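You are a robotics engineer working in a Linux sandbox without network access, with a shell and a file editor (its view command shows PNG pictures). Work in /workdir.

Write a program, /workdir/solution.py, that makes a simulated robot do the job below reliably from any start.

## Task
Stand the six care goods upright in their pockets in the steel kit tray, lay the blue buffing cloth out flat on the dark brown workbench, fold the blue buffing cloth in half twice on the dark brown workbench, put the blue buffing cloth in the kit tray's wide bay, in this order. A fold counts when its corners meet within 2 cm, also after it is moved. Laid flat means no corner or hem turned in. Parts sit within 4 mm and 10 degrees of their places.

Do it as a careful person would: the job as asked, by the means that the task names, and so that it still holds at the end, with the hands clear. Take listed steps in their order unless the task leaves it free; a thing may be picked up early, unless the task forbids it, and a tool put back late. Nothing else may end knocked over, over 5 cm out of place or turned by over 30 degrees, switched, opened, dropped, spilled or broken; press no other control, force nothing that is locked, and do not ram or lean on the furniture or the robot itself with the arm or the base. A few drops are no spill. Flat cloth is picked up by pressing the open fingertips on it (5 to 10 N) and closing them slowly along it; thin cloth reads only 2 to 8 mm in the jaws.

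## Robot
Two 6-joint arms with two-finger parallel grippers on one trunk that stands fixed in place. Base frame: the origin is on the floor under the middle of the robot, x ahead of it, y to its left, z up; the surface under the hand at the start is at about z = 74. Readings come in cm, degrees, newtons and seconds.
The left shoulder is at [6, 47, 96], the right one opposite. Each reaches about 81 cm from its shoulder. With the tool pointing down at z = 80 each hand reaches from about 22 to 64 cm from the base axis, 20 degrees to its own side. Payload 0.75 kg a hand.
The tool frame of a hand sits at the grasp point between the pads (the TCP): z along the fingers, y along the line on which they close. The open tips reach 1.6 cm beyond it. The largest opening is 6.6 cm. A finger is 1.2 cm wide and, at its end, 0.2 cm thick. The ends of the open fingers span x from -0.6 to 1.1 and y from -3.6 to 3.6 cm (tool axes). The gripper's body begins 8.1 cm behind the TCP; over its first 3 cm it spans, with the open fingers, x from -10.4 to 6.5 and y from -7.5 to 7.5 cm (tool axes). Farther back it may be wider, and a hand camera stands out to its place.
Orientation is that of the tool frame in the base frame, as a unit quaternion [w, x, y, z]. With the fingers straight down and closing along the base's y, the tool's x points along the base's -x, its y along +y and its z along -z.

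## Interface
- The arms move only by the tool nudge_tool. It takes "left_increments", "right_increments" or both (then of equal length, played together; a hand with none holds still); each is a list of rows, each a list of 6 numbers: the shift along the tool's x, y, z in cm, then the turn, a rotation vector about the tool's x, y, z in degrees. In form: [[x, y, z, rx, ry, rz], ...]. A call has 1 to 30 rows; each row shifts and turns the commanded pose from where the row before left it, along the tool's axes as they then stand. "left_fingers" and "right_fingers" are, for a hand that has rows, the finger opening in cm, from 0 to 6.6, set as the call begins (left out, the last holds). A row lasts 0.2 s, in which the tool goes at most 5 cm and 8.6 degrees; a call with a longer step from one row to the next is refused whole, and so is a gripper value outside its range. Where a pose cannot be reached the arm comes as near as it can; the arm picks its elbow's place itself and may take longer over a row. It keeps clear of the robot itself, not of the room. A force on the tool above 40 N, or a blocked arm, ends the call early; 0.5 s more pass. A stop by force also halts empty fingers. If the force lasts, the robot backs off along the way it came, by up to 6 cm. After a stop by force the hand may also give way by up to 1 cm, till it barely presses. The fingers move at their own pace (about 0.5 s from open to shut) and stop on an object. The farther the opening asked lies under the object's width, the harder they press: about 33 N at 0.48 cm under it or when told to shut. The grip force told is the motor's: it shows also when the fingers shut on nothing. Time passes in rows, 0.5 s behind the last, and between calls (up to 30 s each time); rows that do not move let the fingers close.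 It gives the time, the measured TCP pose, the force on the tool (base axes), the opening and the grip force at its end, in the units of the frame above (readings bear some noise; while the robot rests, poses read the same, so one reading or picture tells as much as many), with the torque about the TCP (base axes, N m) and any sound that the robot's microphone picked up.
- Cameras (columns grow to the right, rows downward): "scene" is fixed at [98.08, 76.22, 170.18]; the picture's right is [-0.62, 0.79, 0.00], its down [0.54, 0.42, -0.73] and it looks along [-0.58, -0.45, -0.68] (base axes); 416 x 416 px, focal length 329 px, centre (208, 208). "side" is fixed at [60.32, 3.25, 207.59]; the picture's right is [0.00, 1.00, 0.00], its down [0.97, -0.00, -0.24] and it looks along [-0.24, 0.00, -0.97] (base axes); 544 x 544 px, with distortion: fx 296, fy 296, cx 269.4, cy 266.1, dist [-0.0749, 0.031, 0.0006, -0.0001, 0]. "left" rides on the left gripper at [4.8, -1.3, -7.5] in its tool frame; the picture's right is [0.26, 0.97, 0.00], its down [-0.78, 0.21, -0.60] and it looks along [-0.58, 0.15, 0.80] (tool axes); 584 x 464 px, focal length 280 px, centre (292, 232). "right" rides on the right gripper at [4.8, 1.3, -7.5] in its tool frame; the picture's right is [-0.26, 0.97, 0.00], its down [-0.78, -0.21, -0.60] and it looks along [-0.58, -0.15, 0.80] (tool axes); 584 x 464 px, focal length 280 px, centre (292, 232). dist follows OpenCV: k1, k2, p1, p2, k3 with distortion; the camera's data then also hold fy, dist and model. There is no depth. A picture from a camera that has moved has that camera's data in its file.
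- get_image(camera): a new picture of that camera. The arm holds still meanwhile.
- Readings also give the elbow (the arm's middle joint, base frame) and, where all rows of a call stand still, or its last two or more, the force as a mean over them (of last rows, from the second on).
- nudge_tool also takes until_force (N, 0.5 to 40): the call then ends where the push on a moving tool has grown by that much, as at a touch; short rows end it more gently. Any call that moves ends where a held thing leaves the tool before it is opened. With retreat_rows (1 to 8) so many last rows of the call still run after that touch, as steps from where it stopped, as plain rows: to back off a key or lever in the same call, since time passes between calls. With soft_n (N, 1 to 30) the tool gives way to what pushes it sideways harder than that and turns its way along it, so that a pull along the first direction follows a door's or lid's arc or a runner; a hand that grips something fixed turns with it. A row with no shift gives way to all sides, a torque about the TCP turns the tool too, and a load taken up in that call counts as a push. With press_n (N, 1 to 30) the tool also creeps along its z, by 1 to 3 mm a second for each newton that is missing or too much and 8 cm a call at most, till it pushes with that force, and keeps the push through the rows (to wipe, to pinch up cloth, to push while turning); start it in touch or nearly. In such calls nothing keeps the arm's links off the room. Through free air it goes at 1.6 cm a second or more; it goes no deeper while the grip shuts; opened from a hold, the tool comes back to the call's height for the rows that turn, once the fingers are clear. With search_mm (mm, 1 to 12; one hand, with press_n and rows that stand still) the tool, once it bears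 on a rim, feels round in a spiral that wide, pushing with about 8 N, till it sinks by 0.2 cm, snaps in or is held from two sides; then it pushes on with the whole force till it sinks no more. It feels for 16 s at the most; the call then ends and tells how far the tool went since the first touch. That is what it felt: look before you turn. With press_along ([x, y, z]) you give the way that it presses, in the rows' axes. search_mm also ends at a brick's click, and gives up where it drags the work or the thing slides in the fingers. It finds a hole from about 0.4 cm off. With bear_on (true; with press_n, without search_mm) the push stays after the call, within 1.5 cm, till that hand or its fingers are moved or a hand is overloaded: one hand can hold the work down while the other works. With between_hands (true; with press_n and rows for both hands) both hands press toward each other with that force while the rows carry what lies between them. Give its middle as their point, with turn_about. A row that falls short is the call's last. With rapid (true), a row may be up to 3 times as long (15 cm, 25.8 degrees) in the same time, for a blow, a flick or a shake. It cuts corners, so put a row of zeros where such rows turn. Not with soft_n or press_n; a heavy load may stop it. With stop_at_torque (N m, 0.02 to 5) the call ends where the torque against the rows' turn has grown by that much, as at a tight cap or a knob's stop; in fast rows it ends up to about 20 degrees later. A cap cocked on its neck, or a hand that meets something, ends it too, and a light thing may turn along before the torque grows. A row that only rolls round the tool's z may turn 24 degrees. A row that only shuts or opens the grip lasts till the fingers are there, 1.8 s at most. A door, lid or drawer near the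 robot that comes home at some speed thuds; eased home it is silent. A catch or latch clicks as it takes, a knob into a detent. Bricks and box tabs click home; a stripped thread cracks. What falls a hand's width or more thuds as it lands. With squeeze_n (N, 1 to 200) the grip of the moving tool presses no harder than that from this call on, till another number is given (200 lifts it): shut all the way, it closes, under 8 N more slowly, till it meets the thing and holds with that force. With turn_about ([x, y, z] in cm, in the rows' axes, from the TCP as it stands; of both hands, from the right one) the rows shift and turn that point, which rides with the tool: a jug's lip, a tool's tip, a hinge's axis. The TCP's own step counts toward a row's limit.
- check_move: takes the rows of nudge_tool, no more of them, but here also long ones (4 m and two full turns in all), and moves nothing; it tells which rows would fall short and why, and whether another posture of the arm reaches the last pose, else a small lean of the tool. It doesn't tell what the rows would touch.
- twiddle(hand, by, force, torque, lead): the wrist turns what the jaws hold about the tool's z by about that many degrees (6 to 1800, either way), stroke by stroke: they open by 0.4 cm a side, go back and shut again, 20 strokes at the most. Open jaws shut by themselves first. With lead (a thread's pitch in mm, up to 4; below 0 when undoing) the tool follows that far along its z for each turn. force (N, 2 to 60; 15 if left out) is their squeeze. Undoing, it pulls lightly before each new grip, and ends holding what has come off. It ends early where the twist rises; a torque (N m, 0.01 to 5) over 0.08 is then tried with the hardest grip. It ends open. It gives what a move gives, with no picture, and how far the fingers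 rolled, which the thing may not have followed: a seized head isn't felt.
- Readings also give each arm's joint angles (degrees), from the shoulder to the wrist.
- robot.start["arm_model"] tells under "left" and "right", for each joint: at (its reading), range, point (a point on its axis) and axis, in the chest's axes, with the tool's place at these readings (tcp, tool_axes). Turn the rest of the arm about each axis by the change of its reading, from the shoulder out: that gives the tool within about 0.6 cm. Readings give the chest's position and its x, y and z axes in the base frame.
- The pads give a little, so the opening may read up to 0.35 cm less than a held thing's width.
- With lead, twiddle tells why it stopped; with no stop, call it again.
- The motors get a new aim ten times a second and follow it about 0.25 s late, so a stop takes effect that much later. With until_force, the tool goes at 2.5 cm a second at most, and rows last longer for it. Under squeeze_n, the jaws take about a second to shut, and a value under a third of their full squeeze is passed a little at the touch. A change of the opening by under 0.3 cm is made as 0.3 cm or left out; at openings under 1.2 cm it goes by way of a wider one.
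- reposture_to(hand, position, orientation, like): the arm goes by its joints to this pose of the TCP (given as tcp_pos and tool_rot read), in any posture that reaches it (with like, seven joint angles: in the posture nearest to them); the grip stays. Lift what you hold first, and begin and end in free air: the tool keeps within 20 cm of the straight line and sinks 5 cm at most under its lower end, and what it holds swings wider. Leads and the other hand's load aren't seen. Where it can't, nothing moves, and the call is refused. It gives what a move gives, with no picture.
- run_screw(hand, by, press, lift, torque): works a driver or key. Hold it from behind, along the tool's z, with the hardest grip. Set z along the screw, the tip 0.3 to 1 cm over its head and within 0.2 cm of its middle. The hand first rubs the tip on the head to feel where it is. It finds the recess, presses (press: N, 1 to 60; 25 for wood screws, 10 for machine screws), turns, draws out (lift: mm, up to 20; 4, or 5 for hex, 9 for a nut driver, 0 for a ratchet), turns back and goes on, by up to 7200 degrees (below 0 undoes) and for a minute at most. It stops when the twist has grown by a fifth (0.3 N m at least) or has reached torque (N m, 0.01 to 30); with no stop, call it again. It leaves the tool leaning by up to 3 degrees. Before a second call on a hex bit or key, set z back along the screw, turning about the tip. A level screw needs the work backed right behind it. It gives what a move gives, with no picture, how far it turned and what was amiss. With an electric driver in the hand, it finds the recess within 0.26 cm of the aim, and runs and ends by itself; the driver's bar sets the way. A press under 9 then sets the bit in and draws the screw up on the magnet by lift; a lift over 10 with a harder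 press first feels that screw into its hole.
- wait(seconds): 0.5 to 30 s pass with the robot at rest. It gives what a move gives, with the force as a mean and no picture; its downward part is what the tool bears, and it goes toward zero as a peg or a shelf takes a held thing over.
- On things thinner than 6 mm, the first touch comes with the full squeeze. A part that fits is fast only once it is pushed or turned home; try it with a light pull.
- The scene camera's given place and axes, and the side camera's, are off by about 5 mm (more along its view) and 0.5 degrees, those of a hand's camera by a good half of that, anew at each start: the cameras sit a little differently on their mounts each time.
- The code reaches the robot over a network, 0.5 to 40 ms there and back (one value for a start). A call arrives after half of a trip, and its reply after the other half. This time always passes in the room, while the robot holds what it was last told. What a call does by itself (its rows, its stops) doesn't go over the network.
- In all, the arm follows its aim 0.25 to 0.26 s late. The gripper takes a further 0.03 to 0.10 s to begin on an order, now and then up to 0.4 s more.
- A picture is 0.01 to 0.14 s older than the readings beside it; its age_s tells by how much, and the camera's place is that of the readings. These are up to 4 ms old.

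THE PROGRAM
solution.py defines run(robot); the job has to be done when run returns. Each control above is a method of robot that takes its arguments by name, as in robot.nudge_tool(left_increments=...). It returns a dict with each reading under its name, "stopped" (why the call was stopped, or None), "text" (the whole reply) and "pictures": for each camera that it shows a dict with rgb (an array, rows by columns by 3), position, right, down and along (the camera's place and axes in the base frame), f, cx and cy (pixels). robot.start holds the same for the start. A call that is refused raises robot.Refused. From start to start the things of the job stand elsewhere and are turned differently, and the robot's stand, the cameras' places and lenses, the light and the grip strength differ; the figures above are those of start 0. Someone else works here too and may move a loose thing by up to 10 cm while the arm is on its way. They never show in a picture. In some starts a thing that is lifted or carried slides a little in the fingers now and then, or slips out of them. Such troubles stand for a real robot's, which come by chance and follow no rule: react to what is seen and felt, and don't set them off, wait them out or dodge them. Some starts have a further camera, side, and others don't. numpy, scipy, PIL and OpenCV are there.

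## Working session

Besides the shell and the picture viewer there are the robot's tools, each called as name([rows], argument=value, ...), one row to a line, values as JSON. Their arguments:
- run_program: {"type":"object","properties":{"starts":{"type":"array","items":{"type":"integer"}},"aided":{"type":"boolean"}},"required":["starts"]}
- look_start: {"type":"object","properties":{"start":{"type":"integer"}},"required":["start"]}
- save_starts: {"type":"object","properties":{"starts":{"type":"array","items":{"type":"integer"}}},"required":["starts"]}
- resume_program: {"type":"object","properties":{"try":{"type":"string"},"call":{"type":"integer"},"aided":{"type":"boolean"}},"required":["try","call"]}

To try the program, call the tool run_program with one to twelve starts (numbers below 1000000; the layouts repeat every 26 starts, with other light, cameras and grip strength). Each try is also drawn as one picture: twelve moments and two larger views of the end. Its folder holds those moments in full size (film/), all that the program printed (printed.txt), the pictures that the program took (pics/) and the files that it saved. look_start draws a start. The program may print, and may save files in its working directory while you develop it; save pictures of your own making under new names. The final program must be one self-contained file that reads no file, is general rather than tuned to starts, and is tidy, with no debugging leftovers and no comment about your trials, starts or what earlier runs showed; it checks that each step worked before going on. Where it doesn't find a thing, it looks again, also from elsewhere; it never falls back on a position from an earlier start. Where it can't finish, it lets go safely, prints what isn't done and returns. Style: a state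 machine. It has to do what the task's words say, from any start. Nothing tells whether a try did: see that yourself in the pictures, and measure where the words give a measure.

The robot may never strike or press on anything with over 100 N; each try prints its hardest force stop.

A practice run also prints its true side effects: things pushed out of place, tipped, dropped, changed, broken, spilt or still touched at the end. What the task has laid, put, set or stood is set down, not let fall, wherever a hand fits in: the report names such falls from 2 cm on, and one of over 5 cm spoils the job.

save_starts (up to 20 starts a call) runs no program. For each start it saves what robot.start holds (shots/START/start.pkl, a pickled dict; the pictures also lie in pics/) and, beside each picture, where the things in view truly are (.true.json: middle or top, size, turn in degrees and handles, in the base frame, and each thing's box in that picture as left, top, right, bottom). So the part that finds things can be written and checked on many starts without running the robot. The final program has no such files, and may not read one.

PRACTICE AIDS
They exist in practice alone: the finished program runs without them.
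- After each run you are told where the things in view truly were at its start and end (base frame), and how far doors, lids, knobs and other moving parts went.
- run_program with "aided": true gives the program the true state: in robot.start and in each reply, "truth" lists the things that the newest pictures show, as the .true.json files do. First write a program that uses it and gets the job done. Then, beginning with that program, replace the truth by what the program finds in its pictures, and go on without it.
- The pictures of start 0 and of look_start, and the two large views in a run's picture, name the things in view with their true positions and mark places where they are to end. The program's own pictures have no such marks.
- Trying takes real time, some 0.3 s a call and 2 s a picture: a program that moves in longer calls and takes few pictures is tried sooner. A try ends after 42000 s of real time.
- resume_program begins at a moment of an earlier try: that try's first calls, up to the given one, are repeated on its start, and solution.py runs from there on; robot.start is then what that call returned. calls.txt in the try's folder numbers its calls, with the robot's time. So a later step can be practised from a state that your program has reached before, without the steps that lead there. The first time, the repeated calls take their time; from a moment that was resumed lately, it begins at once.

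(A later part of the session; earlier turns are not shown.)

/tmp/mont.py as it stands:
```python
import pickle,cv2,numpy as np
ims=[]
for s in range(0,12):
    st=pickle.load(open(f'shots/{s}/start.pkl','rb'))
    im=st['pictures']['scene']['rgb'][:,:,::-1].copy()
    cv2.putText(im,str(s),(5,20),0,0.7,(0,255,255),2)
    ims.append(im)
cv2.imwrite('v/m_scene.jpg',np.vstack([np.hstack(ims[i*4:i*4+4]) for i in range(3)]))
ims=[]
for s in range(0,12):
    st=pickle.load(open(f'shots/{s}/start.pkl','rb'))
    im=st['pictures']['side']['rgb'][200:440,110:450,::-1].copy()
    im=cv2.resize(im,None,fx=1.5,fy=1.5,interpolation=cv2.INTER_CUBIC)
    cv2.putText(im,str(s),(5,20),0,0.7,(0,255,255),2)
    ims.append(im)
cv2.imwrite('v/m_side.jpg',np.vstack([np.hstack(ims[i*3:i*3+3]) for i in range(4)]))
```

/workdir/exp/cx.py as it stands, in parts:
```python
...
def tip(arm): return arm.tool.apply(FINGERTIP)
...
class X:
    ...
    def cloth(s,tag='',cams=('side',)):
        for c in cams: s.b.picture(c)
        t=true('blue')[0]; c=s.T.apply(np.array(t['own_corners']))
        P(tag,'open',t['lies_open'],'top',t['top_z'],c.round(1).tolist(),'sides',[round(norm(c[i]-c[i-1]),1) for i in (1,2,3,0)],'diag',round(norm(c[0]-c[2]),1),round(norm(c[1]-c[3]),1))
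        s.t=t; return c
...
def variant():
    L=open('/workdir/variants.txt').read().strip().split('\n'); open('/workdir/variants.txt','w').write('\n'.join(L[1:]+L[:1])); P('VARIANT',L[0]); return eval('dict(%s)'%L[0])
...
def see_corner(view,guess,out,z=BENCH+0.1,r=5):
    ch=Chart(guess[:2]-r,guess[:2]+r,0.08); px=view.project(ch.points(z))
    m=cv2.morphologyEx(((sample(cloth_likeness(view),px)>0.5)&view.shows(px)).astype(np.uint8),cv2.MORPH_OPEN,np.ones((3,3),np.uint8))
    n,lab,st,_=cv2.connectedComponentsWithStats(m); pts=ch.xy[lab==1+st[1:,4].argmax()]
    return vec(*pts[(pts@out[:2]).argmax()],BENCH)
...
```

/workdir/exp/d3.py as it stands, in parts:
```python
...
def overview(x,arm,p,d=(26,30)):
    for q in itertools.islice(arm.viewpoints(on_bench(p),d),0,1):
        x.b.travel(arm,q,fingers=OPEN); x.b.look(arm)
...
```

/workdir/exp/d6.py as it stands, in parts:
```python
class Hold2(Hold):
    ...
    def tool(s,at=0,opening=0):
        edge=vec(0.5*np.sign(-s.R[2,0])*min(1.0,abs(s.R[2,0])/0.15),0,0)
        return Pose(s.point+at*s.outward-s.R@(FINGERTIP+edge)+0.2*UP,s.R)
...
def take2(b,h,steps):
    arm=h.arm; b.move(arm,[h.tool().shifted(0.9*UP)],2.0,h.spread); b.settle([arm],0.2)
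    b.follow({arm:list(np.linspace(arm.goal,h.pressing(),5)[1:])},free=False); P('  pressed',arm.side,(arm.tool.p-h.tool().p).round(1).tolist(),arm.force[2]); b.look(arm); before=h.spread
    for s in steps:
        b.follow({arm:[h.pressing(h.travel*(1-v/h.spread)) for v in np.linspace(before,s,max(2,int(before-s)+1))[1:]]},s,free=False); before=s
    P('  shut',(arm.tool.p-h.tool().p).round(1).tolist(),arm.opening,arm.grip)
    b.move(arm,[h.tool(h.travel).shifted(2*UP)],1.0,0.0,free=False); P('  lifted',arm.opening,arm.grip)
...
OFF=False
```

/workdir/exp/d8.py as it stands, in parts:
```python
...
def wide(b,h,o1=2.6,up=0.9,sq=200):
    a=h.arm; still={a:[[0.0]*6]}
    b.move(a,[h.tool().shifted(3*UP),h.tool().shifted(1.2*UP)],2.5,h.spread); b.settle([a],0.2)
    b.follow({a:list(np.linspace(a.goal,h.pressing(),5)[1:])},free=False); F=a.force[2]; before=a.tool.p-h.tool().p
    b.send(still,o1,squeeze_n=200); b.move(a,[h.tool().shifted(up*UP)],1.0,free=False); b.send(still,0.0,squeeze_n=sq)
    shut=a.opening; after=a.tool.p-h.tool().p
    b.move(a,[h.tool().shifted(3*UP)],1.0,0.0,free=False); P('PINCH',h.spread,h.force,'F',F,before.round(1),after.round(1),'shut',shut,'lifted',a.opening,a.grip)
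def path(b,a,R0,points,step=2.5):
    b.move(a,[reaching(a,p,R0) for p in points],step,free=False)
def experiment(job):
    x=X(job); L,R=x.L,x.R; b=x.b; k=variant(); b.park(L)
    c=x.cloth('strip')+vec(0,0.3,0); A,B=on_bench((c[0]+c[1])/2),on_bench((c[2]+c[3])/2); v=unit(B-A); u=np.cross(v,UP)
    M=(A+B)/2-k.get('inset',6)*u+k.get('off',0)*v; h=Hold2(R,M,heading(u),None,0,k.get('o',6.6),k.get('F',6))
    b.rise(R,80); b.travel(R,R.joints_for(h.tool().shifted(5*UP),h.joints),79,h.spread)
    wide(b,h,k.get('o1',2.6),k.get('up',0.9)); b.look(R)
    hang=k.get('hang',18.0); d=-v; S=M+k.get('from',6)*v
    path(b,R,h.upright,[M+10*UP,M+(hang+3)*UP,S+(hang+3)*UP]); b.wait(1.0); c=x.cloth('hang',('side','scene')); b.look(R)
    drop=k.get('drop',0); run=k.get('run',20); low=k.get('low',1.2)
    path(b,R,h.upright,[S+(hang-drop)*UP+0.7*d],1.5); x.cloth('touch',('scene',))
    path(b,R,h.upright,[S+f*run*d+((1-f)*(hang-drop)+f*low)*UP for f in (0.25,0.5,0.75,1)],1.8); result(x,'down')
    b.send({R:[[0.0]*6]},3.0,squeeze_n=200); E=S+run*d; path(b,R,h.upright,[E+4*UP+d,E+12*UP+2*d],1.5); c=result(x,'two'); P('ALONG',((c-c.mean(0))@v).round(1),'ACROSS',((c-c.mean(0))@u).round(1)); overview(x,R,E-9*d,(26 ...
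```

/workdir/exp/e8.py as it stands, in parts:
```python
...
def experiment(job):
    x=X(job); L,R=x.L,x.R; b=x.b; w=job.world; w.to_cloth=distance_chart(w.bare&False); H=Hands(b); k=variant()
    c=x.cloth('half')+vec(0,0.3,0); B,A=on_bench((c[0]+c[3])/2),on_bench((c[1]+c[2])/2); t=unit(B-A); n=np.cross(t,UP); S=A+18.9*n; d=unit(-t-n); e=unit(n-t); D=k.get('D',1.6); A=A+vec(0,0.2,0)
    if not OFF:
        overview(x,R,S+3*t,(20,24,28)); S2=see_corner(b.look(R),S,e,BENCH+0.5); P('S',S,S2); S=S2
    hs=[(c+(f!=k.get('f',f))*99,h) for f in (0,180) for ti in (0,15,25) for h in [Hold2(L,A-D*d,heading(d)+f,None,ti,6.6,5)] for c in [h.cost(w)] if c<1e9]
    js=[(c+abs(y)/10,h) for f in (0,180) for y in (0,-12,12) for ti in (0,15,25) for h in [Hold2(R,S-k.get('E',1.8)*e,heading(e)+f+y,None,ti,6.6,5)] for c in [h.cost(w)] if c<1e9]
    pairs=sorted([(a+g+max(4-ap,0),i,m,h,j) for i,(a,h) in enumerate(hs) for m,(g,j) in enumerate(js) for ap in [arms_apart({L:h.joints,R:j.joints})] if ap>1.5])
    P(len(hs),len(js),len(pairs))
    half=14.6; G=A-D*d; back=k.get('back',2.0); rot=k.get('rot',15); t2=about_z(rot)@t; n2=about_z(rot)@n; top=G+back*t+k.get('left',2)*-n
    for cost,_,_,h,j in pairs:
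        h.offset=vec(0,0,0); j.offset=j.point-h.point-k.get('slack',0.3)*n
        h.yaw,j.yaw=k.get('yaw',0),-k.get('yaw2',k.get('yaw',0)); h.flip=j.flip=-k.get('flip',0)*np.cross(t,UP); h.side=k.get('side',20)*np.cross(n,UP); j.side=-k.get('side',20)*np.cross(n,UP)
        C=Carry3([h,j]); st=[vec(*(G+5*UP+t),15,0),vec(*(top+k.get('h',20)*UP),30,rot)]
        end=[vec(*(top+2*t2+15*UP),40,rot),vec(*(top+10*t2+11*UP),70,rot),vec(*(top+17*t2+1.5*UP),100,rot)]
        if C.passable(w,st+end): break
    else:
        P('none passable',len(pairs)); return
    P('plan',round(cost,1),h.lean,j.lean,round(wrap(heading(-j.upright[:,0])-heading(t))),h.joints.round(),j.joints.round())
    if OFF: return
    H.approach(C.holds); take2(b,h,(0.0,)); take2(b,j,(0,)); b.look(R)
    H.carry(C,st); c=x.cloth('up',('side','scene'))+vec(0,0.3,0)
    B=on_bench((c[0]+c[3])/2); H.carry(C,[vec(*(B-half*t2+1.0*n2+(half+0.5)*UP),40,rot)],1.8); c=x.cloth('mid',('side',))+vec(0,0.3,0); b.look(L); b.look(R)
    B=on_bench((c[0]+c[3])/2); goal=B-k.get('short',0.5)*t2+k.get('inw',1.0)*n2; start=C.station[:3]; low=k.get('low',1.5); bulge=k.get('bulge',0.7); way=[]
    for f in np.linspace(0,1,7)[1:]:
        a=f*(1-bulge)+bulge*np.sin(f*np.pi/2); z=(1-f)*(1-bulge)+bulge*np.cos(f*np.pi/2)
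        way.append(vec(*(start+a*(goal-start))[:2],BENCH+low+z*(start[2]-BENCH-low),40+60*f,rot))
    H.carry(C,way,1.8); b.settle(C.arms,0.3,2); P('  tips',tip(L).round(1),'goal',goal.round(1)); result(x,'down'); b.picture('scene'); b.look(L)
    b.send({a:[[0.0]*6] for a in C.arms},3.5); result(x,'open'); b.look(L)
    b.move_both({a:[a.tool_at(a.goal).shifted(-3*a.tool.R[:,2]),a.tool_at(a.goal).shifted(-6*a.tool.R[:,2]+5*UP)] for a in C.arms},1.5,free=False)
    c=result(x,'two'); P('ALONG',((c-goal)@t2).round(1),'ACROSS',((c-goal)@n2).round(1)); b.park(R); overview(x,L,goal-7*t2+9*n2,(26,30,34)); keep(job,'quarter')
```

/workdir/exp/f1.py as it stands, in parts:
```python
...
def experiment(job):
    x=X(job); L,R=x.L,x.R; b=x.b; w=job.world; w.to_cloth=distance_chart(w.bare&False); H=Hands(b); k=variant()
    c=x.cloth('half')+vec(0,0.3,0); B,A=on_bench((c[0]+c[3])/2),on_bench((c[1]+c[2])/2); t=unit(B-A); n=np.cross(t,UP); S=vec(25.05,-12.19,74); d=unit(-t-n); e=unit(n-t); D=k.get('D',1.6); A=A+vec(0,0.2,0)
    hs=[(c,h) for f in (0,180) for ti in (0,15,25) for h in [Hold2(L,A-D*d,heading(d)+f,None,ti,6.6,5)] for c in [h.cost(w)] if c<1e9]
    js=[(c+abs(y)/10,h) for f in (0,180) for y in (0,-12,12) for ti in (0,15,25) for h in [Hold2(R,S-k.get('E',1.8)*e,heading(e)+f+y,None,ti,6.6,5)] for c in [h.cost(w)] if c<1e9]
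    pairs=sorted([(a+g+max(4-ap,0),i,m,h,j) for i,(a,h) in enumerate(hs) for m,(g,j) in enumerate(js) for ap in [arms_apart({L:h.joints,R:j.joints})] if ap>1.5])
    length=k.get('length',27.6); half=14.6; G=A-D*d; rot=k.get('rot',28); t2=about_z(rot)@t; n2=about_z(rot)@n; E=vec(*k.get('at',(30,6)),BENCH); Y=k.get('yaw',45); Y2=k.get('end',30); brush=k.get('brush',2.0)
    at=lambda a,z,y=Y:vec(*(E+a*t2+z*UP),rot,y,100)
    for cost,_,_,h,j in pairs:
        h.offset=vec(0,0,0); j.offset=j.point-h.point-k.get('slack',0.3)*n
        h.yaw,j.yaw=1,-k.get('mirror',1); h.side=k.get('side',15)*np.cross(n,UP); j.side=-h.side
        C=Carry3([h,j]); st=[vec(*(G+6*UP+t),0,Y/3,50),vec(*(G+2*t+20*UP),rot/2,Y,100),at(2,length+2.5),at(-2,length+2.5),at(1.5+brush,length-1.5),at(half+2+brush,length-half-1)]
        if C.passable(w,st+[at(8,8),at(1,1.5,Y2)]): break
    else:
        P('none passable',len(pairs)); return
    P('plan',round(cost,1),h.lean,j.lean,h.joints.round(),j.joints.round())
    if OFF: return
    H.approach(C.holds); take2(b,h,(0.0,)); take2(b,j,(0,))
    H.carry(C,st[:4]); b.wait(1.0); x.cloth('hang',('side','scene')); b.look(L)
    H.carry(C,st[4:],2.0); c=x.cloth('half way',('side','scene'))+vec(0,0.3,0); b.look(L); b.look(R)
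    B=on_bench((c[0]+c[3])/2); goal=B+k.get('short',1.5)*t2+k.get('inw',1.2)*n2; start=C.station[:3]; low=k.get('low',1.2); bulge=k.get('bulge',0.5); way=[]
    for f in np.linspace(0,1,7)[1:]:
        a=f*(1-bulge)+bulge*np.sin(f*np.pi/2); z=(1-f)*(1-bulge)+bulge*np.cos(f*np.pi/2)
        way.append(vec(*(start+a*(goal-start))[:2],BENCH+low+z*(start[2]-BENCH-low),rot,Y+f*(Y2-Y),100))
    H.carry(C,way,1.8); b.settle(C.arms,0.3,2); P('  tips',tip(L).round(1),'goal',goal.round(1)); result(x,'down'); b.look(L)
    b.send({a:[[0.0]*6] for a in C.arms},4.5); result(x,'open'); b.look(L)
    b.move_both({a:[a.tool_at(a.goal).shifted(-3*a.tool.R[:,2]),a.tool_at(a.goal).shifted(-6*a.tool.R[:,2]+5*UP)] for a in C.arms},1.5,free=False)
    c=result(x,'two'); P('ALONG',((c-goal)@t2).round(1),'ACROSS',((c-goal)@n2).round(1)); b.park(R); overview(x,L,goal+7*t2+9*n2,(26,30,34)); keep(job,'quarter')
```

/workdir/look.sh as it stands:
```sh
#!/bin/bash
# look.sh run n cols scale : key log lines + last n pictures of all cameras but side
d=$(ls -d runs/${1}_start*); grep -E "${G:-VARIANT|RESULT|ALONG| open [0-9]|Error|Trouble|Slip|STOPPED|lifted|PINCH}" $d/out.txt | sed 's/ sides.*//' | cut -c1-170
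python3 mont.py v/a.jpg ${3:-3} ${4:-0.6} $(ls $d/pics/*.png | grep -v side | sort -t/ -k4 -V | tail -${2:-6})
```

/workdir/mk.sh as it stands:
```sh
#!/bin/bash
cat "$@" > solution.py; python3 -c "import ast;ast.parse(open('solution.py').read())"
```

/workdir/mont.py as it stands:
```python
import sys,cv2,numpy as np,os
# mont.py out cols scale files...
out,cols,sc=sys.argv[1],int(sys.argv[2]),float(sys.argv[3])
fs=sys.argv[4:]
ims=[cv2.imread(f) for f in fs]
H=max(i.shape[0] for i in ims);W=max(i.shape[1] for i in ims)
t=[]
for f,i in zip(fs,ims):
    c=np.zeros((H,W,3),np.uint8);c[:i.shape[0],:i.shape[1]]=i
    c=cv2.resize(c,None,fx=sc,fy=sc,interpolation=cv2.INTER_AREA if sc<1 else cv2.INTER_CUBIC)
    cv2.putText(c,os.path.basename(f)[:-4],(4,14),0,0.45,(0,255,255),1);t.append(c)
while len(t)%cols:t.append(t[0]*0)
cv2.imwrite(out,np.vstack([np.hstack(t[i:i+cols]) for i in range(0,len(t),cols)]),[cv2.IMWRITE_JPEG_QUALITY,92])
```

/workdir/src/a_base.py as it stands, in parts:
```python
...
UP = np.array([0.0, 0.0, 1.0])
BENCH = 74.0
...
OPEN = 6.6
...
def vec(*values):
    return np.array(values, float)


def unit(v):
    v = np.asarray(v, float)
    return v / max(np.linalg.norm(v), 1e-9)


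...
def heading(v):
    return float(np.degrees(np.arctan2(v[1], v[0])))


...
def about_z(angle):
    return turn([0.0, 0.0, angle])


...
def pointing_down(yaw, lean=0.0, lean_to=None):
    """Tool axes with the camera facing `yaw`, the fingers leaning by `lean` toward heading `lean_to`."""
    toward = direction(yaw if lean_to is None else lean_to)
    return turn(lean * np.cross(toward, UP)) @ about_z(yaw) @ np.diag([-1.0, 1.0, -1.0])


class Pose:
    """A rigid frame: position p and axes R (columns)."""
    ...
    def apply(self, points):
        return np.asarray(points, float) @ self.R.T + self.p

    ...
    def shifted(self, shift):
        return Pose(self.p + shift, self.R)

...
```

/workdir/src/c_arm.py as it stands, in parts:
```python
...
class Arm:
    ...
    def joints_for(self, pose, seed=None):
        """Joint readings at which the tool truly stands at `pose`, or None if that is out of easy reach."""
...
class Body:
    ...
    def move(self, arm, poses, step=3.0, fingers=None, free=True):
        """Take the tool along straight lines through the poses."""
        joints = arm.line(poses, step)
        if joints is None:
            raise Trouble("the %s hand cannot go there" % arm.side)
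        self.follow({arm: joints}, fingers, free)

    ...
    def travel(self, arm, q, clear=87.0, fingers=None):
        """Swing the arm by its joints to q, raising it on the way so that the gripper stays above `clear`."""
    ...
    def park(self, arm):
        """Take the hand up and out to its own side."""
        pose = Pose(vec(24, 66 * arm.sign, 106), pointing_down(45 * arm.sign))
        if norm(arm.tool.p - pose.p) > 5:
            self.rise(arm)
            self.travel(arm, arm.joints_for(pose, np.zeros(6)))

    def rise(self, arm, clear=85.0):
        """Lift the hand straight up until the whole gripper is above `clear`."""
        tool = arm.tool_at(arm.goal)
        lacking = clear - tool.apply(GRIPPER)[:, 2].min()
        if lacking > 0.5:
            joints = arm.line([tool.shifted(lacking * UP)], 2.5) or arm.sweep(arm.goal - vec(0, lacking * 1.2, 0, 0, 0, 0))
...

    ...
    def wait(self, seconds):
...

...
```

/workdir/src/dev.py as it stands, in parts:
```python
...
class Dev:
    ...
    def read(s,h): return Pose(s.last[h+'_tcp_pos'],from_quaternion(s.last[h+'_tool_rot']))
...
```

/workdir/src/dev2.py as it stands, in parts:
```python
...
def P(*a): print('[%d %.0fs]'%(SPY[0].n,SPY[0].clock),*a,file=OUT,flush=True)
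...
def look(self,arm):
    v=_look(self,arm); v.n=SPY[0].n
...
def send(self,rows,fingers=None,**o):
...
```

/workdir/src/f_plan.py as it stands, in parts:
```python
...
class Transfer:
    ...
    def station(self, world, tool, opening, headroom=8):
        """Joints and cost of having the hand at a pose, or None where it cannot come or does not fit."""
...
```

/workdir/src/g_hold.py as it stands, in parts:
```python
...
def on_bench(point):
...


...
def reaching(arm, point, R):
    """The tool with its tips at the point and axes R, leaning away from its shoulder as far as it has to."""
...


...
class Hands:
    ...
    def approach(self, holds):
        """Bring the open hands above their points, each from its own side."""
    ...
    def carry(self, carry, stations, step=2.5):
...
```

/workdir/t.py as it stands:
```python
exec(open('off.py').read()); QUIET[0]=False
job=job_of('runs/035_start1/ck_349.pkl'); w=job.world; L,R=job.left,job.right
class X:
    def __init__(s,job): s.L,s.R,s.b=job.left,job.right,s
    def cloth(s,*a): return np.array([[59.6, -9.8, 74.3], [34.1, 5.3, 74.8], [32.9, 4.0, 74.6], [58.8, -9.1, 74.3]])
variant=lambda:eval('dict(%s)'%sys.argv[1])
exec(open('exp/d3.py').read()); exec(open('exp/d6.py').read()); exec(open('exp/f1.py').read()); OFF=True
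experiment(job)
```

View /workdir/v/a.jpg

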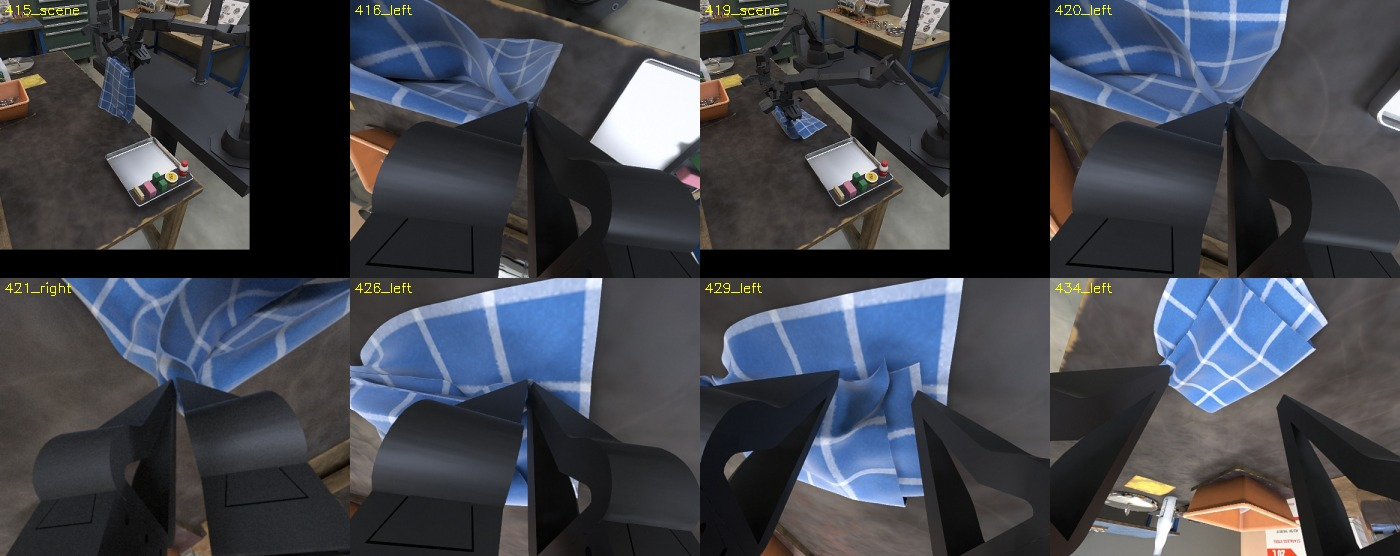

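```bash
cd /workdir; for r in 056 061 062 063 048 051; do echo == $r; grep -E ' open [0-9]' runs/${r}_start1/out.txt | sed 's/ sides.*//; s/^[^]]*] //; s/open [0-9.]* top [0-9.]*//' | cut -c1-150; done; python3 mont.py v/a.jpg 4 0.6 $(for r in 061 062 063; do ls runs/${r}_start1/pics/*_right.png | sort -V | tail -2 ; done) $(ls runs/048_start1/pics/*_left.png | sort -V | tail -2)
```

```text
== 056
strip  [[46.6, -23.5, 74.1], [46.0, -23.6, 74.1], [43.5, 15.9, 74.6], [44.1, 15.7, 74.5]]
hang  [[47.4, 2.8, 78.3], [45.9, 2.8, 75.8], [46.7, 4.5, 76.5], [46.6, 4.6, 77.0]]
touch  [[47.2, 2.1, 74.7], [45.3, 5.7, 74.1], [44.7, 7.4, 74.1], [44.9, 7.6, 74.1]]
down  [[48.4, -2.0, 74.4], [45.3, 1.3, 74.1], [45.5, 1.3, 74.6], [45.9, 1.4, 74.7]]
two  [[48.4, -1.9, 74.4], [45.3, 1.4, 74.1], [45.5, 1.3, 74.6], [45.9, 1.5, 74.7]]
== 061
strip  [[46.6, -23.5, 74.1], [46.0, -23.6, 74.1], [43.5, 15.9, 74.6], [44.1, 15.7, 74.5]]
hang  [[47.6, -0.8, 80.2], [46.3, 0.5, 77.1], [47.3, 3.0, 77.6], [46.9, 3.2, 77.6]]
touch  [[47.6, -1.0, 76.8], [46.0, 0.4, 74.2], [46.1, 3.0, 74.2], [45.8, 3.2, 74.2]]
down  [[47.0, -3.7, 74.5], [43.2, -2.9, 74.1], [44.8, 0.3, 74.4], [44.6, 0.8, 74.3]]
two  [[47.0, -3.7, 74.5], [43.2, -2.9, 74.1], [44.8, 0.3, 74.4], [44.6, 0.8, 74.3]]
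== 062
strip  [[46.6, -23.5, 74.1], [46.0, -23.6, 74.1], [43.5, 15.9, 74.6], [44.1, 15.7, 74.5]]
hang  [[46.1, -1.1, 79.2], [44.1, 0.4, 77.0], [47.5, 1.9, 78.9], [47.4, 2.4, 79.8]]
touch  [[46.2, -1.3, 76.0], [43.8, -0.2, 74.1], [47.2, 1.4, 75.6], [47.0, 1.7, 76.4]]
down  [[45.9, -4.8, 74.1], [42.9, -2.7, 74.1], [45.3, -2.6, 74.6], [44.9, -2.6, 74.7]]
two  [[46.0, -4.9, 74.1], [42.9, -2.8, 74.1], [45.4, -2.7, 74.6], [45.0, -2.7, 74.7]]
== 063
strip  [[46.6, -23.5, 74.1], [46.0, -23.6, 74.1], [43.5, 15.9, 74.6], [44.1, 15.7, 74.5]]
hang  [[47.6, 4.8, 79.5], [47.8, 2.7, 76.9], [47.1, 4.4, 77.1], [47.2, 4.4, 77.8]]
touch  [[47.9, 2.4, 76.2], [47.0, 0.5, 74.1], [46.2, 2.2, 74.1], [46.1, 2.5, 74.7]]
down  [[49.9, -4.3, 74.3], [46.3, 1.1, 74.1], [45.4, 1.5, 75.2], [45.5, 1.7, 75.5]]
two  [[49.9, -4.1, 74.3], [46.3, 1.3, 74.1], [45.4, 1.6, 75.2], [45.4, 1.9, 75.5]]
== 048
half  [[59.6, -9.8, 74.3], [34.1, 5.3, 74.8], [32.9, 4.0, 74.6], [58.8, -9.1, 74.3]]
hang  [[29.5, 3.8, 76.8], [27.0, 6.2, 105.9], [26.9, 4.9, 106.5], [28.0, 6.4, 80.0]]
half way  [[31.4, 4.7, 74.1], [47.5, 6.2, 88.1], [47.3, 4.9, 88.7], [32.8, 5.8, 74.1]]
down  [[28.8, 4.6, 74.1], [32.6, 5.7, 76.1], [32.7, 4.4, 76.7], [32.5, 5.7, 74.1]]
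two  [[28.9, 4.7, 74.1], [31.9, 5.7, 75.3], [30.0, 4.2, 74.7], [32.6, 5.6, 74.1]]
== 051
half  [[59.6, -9.8, 74.3], [34.1, 5.3, 74.8], [32.9, 4.0, 74.6], [58.8, -9.1, 74.3]]
hang  [[31.6, 2.1, 78.6], [26.9, 5.2, 105.3], [26.9, 4.7, 104.6], [31.2, 2.8, 79.1]]
half way  [[37.0, 2.8, 74.1], [47.3, 5.1, 87.5], [47.3, 4.5, 86.8], [38.4, 4.1, 74.1]]
down  [[34.6, 2.3, 74.1], [38.8, 3.0, 76.3], [38.8, 2.5, 75.5], [38.5, 4.0, 74.1]]
two  [[34.6, 2.4, 74.1], [38.5, 3.7, 75.6], [38.0, 2.2, 74.4], [38.5, 4.0, 74.1]]
```

View /workdir/v/a.jpg

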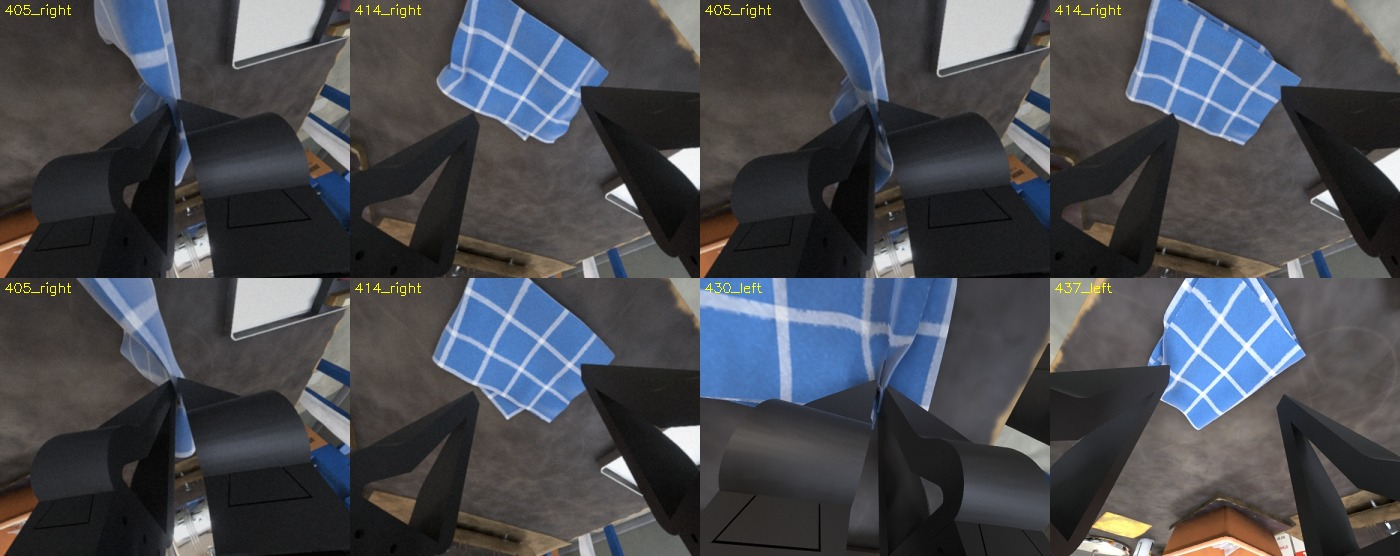

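```bash
cd /workdir && python3 - <<'EOF'
s=open('exp/e8.py').read()
a=s.index("    B=on_bench((c[0]+c[3])/2); goal=B-"); b=s.index("    H.carry(C,way,1.8)")
s=s[:a]+'''    B=on_bench((c[0]+c[3])/2); goal=B-k.get('short',2.5)*t2+k.get('inw',1.0)*n2; start=C.station[:3]; low=k.get('low',4.5); way=[]
    for f,z in ((0.25,0.8),(0.5,0.45),(0.75,0.12),(1,0)):
        way.append(vec(*(start+f*(goal-start))[:2],BENCH+low+z*(start[2]-BENCH-low),40+60*f,rot))
'''+s[b:]
s=s.replace("b.send({a:[[0.0]*6] for a in C.arms},3.5)","b.send({a:[[0.0]*6] for a in C.arms},k.get('open',5.0))")
s=s.replace("    if not OFF:\n        overview(x,R,S+3*t,(20,24,28)); S2=see_corner(b.look(R),S,e,BENCH+0.5); P('S',S,S2); S=S2\n","    S=vec(25.05,-12.19,74)\n")
s=s.replace("vec(*(top+17*t2+1.5*UP),100,rot)","vec(*(top+14*t2+4.5*UP),100,rot)").replace("((c-goal)@t2)","((c-B)@t2)").replace("((c-goal)@n2)","((c-B)@n2)").replace("H.approach(C.holds); take2(b,h,(0.0,)); take2(b,j,(0,)); b.look(R)","H.approach(C.holds); take2(b,h,(0.0,)); take2(b,j,(0,))")
open('exp/e8.py','w').write(s)
EOF
sed -i 's#exp/f1.py#exp/e8.py#' t.py; ./mk.sh src/[a-h]_*.py src/dev2.py exp/cx.py exp/d3.py exp/d6.py exp/e8.py; for v in "yaw=-90" "yaw=-45" "yaw=-45,flip=20" "yaw=0,flip=20" "yaw=45"; do python3 t.py "$v" | tail -1; done; printf 'yaw=-90\nyaw=0\nyaw=-45\n' > variants.txt
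```

```text
plan 5.7 15 0 33 [ 55.  41.  91.   7.  33. 154.] [ 60.  34. 103.  -5.  45.  56.]
plan 5.7 15 0 33 [ 55.  41.  91.   7.  33. 154.] [ 60.  34. 103.  -5.  45.  56.]
plan 5.7 15 0 33 [ 55.  41.  91.   7.  33. 154.] [ 60.  34. 103.  -5.  45.  56.]
plan 5.7 15 0 33 [ 55.  41.  91.   7.  33. 154.] [ 60.  34. 103.  -5.  45.  56.]
plan 6.2 25 0 33 [ 54.  38.  99.  21.  20. -40.] [ 60.  34. 103.  -5.  45.  56.]
```

resume_program(try="035_start1", call=349, aided=true)

```text
start 1: the program ran to its end; ended at 524 s after 37 calls; force stops 0; side effects: none; picture: runs/069_start1/film.png
truly, at the start (base frame, cm): steel kit tray middle [37.1, 32.0, 75.4], turned -91.0 degrees; polish bottle middle [59.5, 35.2, 78.4], turned -171.0 degrees; wax jar middle [62.9, 8.6, 76.0], turned -174.0 degrees; buffing bar middle [72.6, 32.4, 77.1], turned -46.0 degrees; buffing bar middle [60.2, 19.6, 77.1], turned 83.0 degrees; scouring block middle [75.7, 38.5, 76.3], turned 22.0 degrees; hand brush middle [60.2, 27.6, 76.5], turned -128.0 degrees; blue buffing cloth middle [47.2, -7.3, 76.7], its own corners [[48.4, -13.6, 74.2], [57.3, -13.3, 74.1], [50.3, -12.5, 79.3], [38.9, 1.7, 74.1]], 17% lying open; dark brown workbench top [60.0, -30.5, 74.0], turned -90.0 degrees; kit tray's wide bay top [37.0, 28.5, 74.4], turned -91.0 degrees
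truly, at the end (base frame, cm): steel kit tray middle [37.2, 31.9, 75.4], turned -92.0 degrees; polish bottle middle [28.0, 41.8, 78.8], turned -169.0 degrees; wax jar middle [33.4, 41.6, 76.4], turned -125.0 degrees; buffing bar middle [38.8, 43.3, 77.5], turned -92.0 degrees; buffing bar middle [38.7, 39.5, 77.5], turned 89.0 degrees; scouring block middle [42.9, 41.4, 76.7], turned 88.0 degrees; hand brush middle [47.3, 41.2, 76.9], turned -92.0 degrees; blue buffing cloth middle [41.8, -8.3, 74.8], its own corners [[48.4, -0.3, 74.3], [41.7, 1.5, 74.8], [40.2, -3.0, 74.9], [47.4, -0.1, 74.3]], 22% lying open; dark brown workbench top [60.0, -30.5, 74.0], turned -90.0 degrees; kit tray's wide bay top [37.1, 28.4, 74.4], turned -92.0 degrees
```

resume_program(try="035_start1", call=349, aided=true)

```text
start 1: the program ran to its end; ended at 525 s after 37 calls; force stops 0; side effects: none; picture: runs/070_start1/film.png
truly, at the start (base frame, cm): steel kit tray middle [37.1, 32.0, 75.4], turned -91.0 degrees; polish bottle middle [59.5, 35.2, 78.4], turned -171.0 degrees; wax jar middle [62.9, 8.6, 76.0], turned -174.0 degrees; buffing bar middle [72.6, 32.4, 77.1], turned -46.0 degrees; buffing bar middle [60.2, 19.6, 77.1], turned 83.0 degrees; scouring block middle [75.7, 38.5, 76.3], turned 22.0 degrees; hand brush middle [60.2, 27.6, 76.5], turned -128.0 degrees; blue buffing cloth middle [47.2, -7.3, 76.7], its own corners [[48.4, -13.6, 74.2], [57.3, -13.3, 74.1], [50.3, -12.5, 79.3], [38.9, 1.7, 74.1]], 17% lying open; dark brown workbench top [60.0, -30.5, 74.0], turned -90.0 degrees; kit tray's wide bay top [37.0, 28.5, 74.4], turned -91.0 degrees
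truly, at the end (base frame, cm): steel kit tray middle [37.2, 31.9, 75.4], turned -92.0 degrees; polish bottle middle [28.0, 41.8, 78.8], turned -169.0 degrees; wax jar middle [33.4, 41.6, 76.4], turned -125.0 degrees; buffing bar middle [38.8, 43.3, 77.5], turned -92.0 degrees; buffing bar middle [38.7, 39.5, 77.5], turned 89.0 degrees; scouring block middle [42.9, 41.4, 76.7], turned 88.0 degrees; hand brush middle [47.3, 41.2, 76.9], turned -92.0 degrees; blue buffing cloth middle [41.7, -9.9, 74.8], its own corners [[47.9, -1.4, 74.2], [43.6, -0.2, 74.8], [43.5, -1.8, 75.1], [47.2, -1.3, 74.3]], 22% lying open; dark brown workbench top [60.0, -30.5, 74.0], turned -90.0 degrees; kit tray's wide bay top [37.1, 28.4, 74.4], turned -92.0 degrees
```

```bash
cd /workdir && export G='VARIANT|ALONG|(down|two|mid) open|Error|Trouble|Slip|STOPPED'; ./look.sh 069; ./look.sh 070; python3 mont.py v/a.jpg 4 0.6 $(for r in 069 070; do ls runs/${r}_start1/pics/*_left.png | sort -V | tail -4 ; done)
```

```text
[350 472s] VARIANT yaw=-90
[371 507s] mid open 0.25 top 90.7 [[48.0, -0.6, 74.4], [33.8, 4.2, 89.0], [33.6, 0.7, 90.7], [46.9, -0.4, 74.3]]
[376 512s] down open 0.21 top 80.3 [[48.0, -0.6, 74.3], [46.1, 1.0, 78.6], [42.3, -2.2, 78.6], [47.0, -0.4, 74.3]]
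[383 515s] two open 0.22 top 77.5 [[48.0, -0.6, 74.3], [41.3, 1.2, 74.8], [39.8, -3.3, 74.9], [47.0, -0.4, 74.3]]
[383 515s] ALONG [ 0.6 -6.3 -6.7 -0.4] ACROSS [0.3 0.1 4.8 0.3]
[350 472s] VARIANT yaw=0
[370 506s] mid open 0.25 top 90.7 [[47.4, -1.7, 74.3], [32.6, 2.6, 89.0], [33.4, 1.5, 89.8], [46.5, -1.5, 74.3]]
[376 511s] down open 0.21 top 79.9 [[47.5, -1.7, 74.2], [43.4, -0.4, 78.1], [44.2, -1.5, 79.0], [46.8, -1.6, 74.3]]
[383 515s] two open 0.22 top 78.4 [[47.5, -1.7, 74.2], [43.2, -0.5, 74.8], [43.1, -2.1, 75.1], [46.8, -1.6, 74.3]]
[383 515s] ALONG [ 0.6 -3.8 -3.5 -0.1] ACROSS [0.3 0.1 1.7 0.3]
```

View /workdir/v/a.jpg

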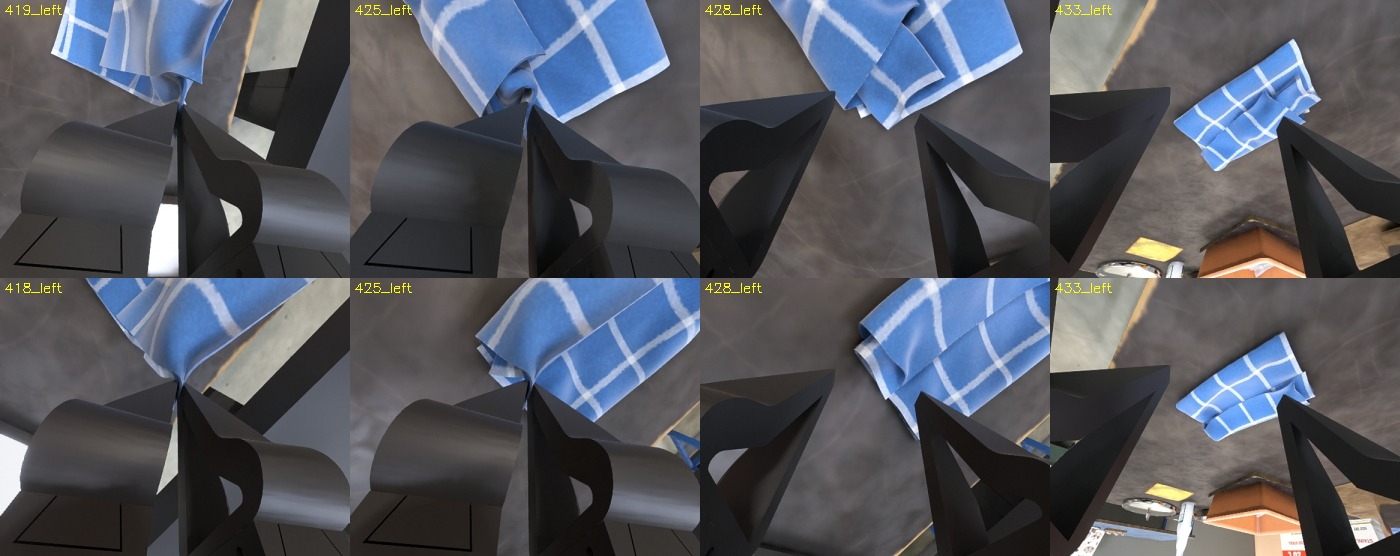

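```bash
cd /workdir; sed -i "s/c=x.cloth('hang',('side','scene')); b.look(R)/c=x.cloth('hang'); P('ALONG z',(c[:,2]-c[:,2].min()).round(1)); b.look(R)/; s/; x.cloth('touch',('scene',))//" exp/d8.py; ./mk.sh src/[a-h]_*.py src/dev2.py exp/cx.py exp/d3.py exp/d6.py exp/d8.py; printf 'off=-0.5\noff=0.5\noff=1.0\noff=-1.0\n' > variants.txt
```

```text
(no output)
```

resume_program(try="026_start1", call=345, aided=true)

```text
start 1: the program ran to its end; ended at 478 s after 25 calls; force stops 0; side effects: none; picture: runs/071_start1/film.png
truly, at the start (base frame, cm): steel kit tray middle [37.1, 32.0, 75.4], turned -91.0 degrees; polish bottle middle [59.5, 35.2, 78.4], turned -171.0 degrees; wax jar middle [62.9, 8.6, 76.0], turned -174.0 degrees; buffing bar middle [72.6, 32.4, 77.1], turned -46.0 degrees; buffing bar middle [60.2, 19.6, 77.1], turned 83.0 degrees; scouring block middle [75.7, 38.5, 76.3], turned 22.0 degrees; hand brush middle [60.2, 27.6, 76.5], turned -128.0 degrees; blue buffing cloth middle [47.2, -7.3, 76.7], its own corners [[48.4, -13.6, 74.2], [57.3, -13.3, 74.1], [50.3, -12.5, 79.3], [38.9, 1.7, 74.1]], 17% lying open; dark brown workbench top [60.0, -30.5, 74.0], turned -90.0 degrees; kit tray's wide bay top [37.0, 28.5, 74.4], turned -91.0 degrees
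truly, at the end (base frame, cm): steel kit tray middle [37.2, 31.9, 75.4], turned -92.0 degrees; polish bottle middle [28.0, 41.8, 78.8], turned -169.0 degrees; wax jar middle [33.4, 41.6, 76.4], turned -125.0 degrees; buffing bar middle [38.8, 43.3, 77.5], turned -92.0 degrees; buffing bar middle [38.7, 39.5, 77.5], turned 89.0 degrees; scouring block middle [42.9, 41.4, 76.7], turned 88.0 degrees; hand brush middle [47.3, 41.2, 76.9], turned -92.0 degrees; blue buffing cloth middle [39.2, -9.8, 74.7], its own corners [[48.4, -3.2, 74.5], [43.4, 1.1, 74.1], [43.7, 1.2, 74.4], [43.3, 1.5, 74.4]], 28% lying open; dark brown workbench top [60.0, -30.5, 74.0], turned -90.0 degrees; kit tray's wide bay top [37.1, 28.4, 74.4], turned -92.0 degrees; washer middle [70.8, -34.7, 76.0], turned -90.0 degrees; sleeve nut middle [72.8, -32.5, 76.3], turned 36.0 degrees
```

resume_program(try="026_start1", call=345, aided=true)

```text
start 1: the program ran to its end; ended at 480 s after 28 calls; force stops 0; side effects: none; picture: runs/072_start1/film.png
truly, at the start (base frame, cm): steel kit tray middle [37.1, 32.0, 75.4], turned -91.0 degrees; polish bottle middle [59.5, 35.2, 78.4], turned -171.0 degrees; wax jar middle [62.9, 8.6, 76.0], turned -174.0 degrees; buffing bar middle [72.6, 32.4, 77.1], turned -46.0 degrees; buffing bar middle [60.2, 19.6, 77.1], turned 83.0 degrees; scouring block middle [75.7, 38.5, 76.3], turned 22.0 degrees; hand brush middle [60.2, 27.6, 76.5], turned -128.0 degrees; blue buffing cloth middle [47.2, -7.3, 76.7], its own corners [[48.4, -13.6, 74.2], [57.3, -13.3, 74.1], [50.3, -12.5, 79.3], [38.9, 1.7, 74.1]], 17% lying open; dark brown workbench top [60.0, -30.5, 74.0], turned -90.0 degrees; kit tray's wide bay top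 [37.0, 28.5, 74.4], turned -91.0 degrees
truly, at the end (base frame, cm): steel kit tray middle [37.2, 31.9, 75.4], turned -92.0 degrees; polish bottle middle [28.0, 41.8, 78.8], turned -169.0 degrees; wax jar middle [33.4, 41.6, 76.4], turned -125.0 degrees; buffing bar middle [38.8, 43.3, 77.5], turned -92.0 degrees; buffing bar middle [38.7, 39.5, 77.5], turned 89.0 degrees; scouring block middle [42.9, 41.4, 76.7], turned 88.0 degrees; hand brush middle [47.3, 41.2, 76.9], turned -92.0 degrees; blue buffing cloth middle [39.5, -8.8, 74.7], its own corners [[47.0, 0.7, 74.4], [44.0, 3.0, 74.1], [45.0, -0.4, 74.8], [44.8, 0.3, 74.9]], 27% lying open; dark brown workbench top [60.0, -30.5, 74.0], turned -90.0 degrees; kit tray's wide bay top [37.1, 28.4, 74.4], turned -92.0 degrees; washer middle [70.8, -34.7, 76.0], turned -90.0 degrees
```

resume_program(try="026_start1", call=345, aided=true)

```text
start 1: the program ran to its end; ended at 478 s after 25 calls; force stops 0; side effects: none; picture: runs/073_start1/film.png
truly, at the start (base frame, cm): steel kit tray middle [37.1, 32.0, 75.4], turned -91.0 degrees; polish bottle middle [59.5, 35.2, 78.4], turned -171.0 degrees; wax jar middle [62.9, 8.6, 76.0], turned -174.0 degrees; buffing bar middle [72.6, 32.4, 77.1], turned -46.0 degrees; buffing bar middle [60.2, 19.6, 77.1], turned 83.0 degrees; scouring block middle [75.7, 38.5, 76.3], turned 22.0 degrees; hand brush middle [60.2, 27.6, 76.5], turned -128.0 degrees; blue buffing cloth middle [47.2, -7.3, 76.7], its own corners [[48.4, -13.6, 74.2], [57.3, -13.3, 74.1], [50.3, -12.5, 79.3], [38.9, 1.7, 74.1]], 17% lying open; dark brown workbench top [60.0, -30.5, 74.0], turned -90.0 degrees; kit tray's wide bay top [37.0, 28.5, 74.4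], turned -91.0 degrees
truly, at the end (base frame, cm): steel kit tray middle [37.2, 31.9, 75.4], turned -92.0 degrees; polish bottle middle [28.0, 41.8, 78.8], turned -169.0 degrees; wax jar middle [33.4, 41.6, 76.4], turned -125.0 degrees; buffing bar middle [38.8, 43.3, 77.5], turned -92.0 degrees; buffing bar middle [38.7, 39.5, 77.5], turned 89.0 degrees; scouring block middle [42.9, 41.4, 76.7], turned 88.0 degrees; hand brush middle [47.3, 41.2, 76.9], turned -92.0 degrees; blue buffing cloth middle [39.4, -8.1, 74.6], its own corners [[48.6, -0.1, 74.5], [43.0, 2.3, 74.1], [44.1, 0.7, 75.2], [44.4, 0.5, 75.1]], 28% lying open; dark brown workbench top [60.0, -30.5, 74.0], turned -90.0 degrees; kit tray's wide bay top [37.1, 28.4, 74.4], turned -92.0 degrees; washer middle [70.8, -34.7, 76.0], turned -90.0 degrees
```

```bash
cd /workdir && export G='VARIANT|ALONG|PINCH|RESULT two|Error|Trouble|Slip|STOPPED'; for r in 071 072 073; do ./look.sh $r; done; python3 mont.py v/a.jpg 3 0.6 $(for r in 071 072 073; do ls runs/${r}_start1/pics/*_right.png | sort -V | tail -3 ; done)
```

```text
[348 449s] VARIANT off=-0.5
[357 464s] PINCH 6.6 6 F 10.9 [ 0.  -0.1 -0. ] [-0.  -0.1  0.6] shut 0.31 lifted 0.31 33.8
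[361 468s] ALONG z [2.6 0.  0.3 0.1]
[368 476s] RESULT two [0.4 0.5 0.5 6.4 6.6 6.9]
[368 476s] ALONG [-3.6  1.   1.1  1.4] ACROSS [ 3.5 -1.2 -0.9 -1.3]
[348 449s] VARIANT off=0.5
[360 466s] PINCH 6.6 6 F 6.3 [-0. -0. -0.] [0.1 0.1 0.8] shut 0.27 lifted 0.27 32.8
[364 470s] ALONG z [2.9 0.  3.8 3.9]
[371 478s] RESULT two [0.7 2.3 2.3 2.9 3.6 3.8]
[371 478s] ALONG [-0.3  2.2 -1.3 -0.6] ACROSS [ 1.8 -1.1 -0.3 -0.4]
[348 449s] VARIANT off=1.0
[357 464s] PINCH 6.6 6 F 8.2 [-0.  -0.1 -0. ] [0.  0.2 0.9] shut 0.29 lifted 0.29 33.5
[361 468s] ALONG z [2.9 0.  3.5 4.1]
[368 476s] RESULT two [0.4 2.2 2.5 4.3 4.6 6.1]
[368 476s] ALONG [-1.2  1.6 -0.1 -0.3] ACROSS [ 3.5 -1.9 -0.9 -0.6]
```

```bash
cd /workdir && cat > exp/f2.py <<'EOF'
def view_at(b,arm,p,yaw,dist,lean):
    R=pointing_down(yaw,lean); tool=Pose(p-R@arm.mount.apply(dist*unit((0,-0.28,1))),R); q=arm.joints_for(tool,np.zeros(6)); P('view',tool.p.round(),q)
    if q is not None and not OFF: b.travel(arm,q,80,OPEN); b.look(arm)
def experiment(job):
    x=X(job); L,R=x.L,x.R; b=x.b; k=variant(); b.park(L)
    c=x.cloth('strip')+vec(0,0.3,0); A,B=on_bench((c[0]+c[1])/2),on_bench((c[2]+c[3])/2); v=unit(B-A); u=np.cross(v,UP)
    M=(A+B)/2-k.get('inset',6)*u+k.get('off',-0.4)*v; h=Hold2(R,M,heading(u),None,0,k.get('o',6.6),k.get('F',6))
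    b.rise(R,80); b.travel(R,R.joints_for(h.tool().shifted(5*UP),h.joints),79,h.spread)
    wide(b,h,k.get('o1',2.6),k.get('up',0.9)); x.cloth('lifted'); b.look(R)
    path(b,R,h.upright,[M+8*UP]); x.cloth('8'); b.look(R); path(b,R,h.upright,[M+14*UP]); x.cloth('14'); path(b,R,h.upright,[M+26*UP]); b.wait(1.0); x.cloth('hang'); P(tip(R))
    for yaw in (45,90,135):
        b.move(R,[reaching(R,M+26*UP,about_z(yaw)@h.upright)],free=False); b.wait(1.0)
        if yaw==45: view_at(b,L,M+17*UP,-90,30,55)
        else: b.look(L)
EOF
./mk.sh src/[a-h]_*.py src/dev2.py exp/cx.py exp/d3.py exp/d6.py exp/d8.py exp/f2.py; printf 'off=-0.4\n' > variants.txt
```

```text
(no output)
```

resume_program(try="026_start1", call=345, aided=true)

```text
start 1: the program ran to its end; ended at 485 s after 32 calls; force stops 0; side effects: ck cloth is still touched; picture: runs/074_start1/film.png
truly, at the start (base frame, cm): steel kit tray middle [37.1, 32.0, 75.4], turned -91.0 degrees; polish bottle middle [59.5, 35.2, 78.4], turned -171.0 degrees; wax jar middle [62.9, 8.6, 76.0], turned -174.0 degrees; buffing bar middle [72.6, 32.4, 77.1], turned -46.0 degrees; buffing bar middle [60.2, 19.6, 77.1], turned 83.0 degrees; scouring block middle [75.7, 38.5, 76.3], turned 22.0 degrees; hand brush middle [60.2, 27.6, 76.5], turned -128.0 degrees; blue buffing cloth middle [47.2, -7.3, 76.7], its own corners [[48.4, -13.6, 74.2], [57.3, -13.3, 74.1], [50.3, -12.5, 79.3], [38.9, 1.7, 74.1]], 17% lying open; dark brown workbench top [60.0, -30.5, 74.0], turned -90.0 degrees; kit tray's wide bay top [37.0, 28.5, 74.4], turned -91.0 degrees
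truly, at the end (base frame, cm): steel kit tray middle [37.2, 31.9, 75.4], turned -92.0 degrees; polish bottle middle [28.0, 41.8, 78.8], turned -169.0 degrees; wax jar middle [33.4, 41.6, 76.4], turned -125.0 degrees; buffing bar middle [38.8, 43.3, 77.5], turned -92.0 degrees; buffing bar middle [38.7, 39.5, 77.5], turned 89.0 degrees; scouring block middle [42.9, 41.4, 76.7], turned 88.0 degrees; hand brush middle [47.3, 41.2, 76.9], turned -92.0 degrees; blue buffing cloth middle [40.8, -4.7, 90.8], its own corners [[35.6, -1.9, 83.1], [37.9, -0.6, 80.5], [36.4, -2.3, 80.7], [36.1, -2.3, 80.9]], 7% lying open; dark brown workbench top [60.0, -30.5, 74.0], turned -90.0 degrees; kit tray's wide bay top [37.1, 28.4, 74.4], turned -92.0 degrees
```

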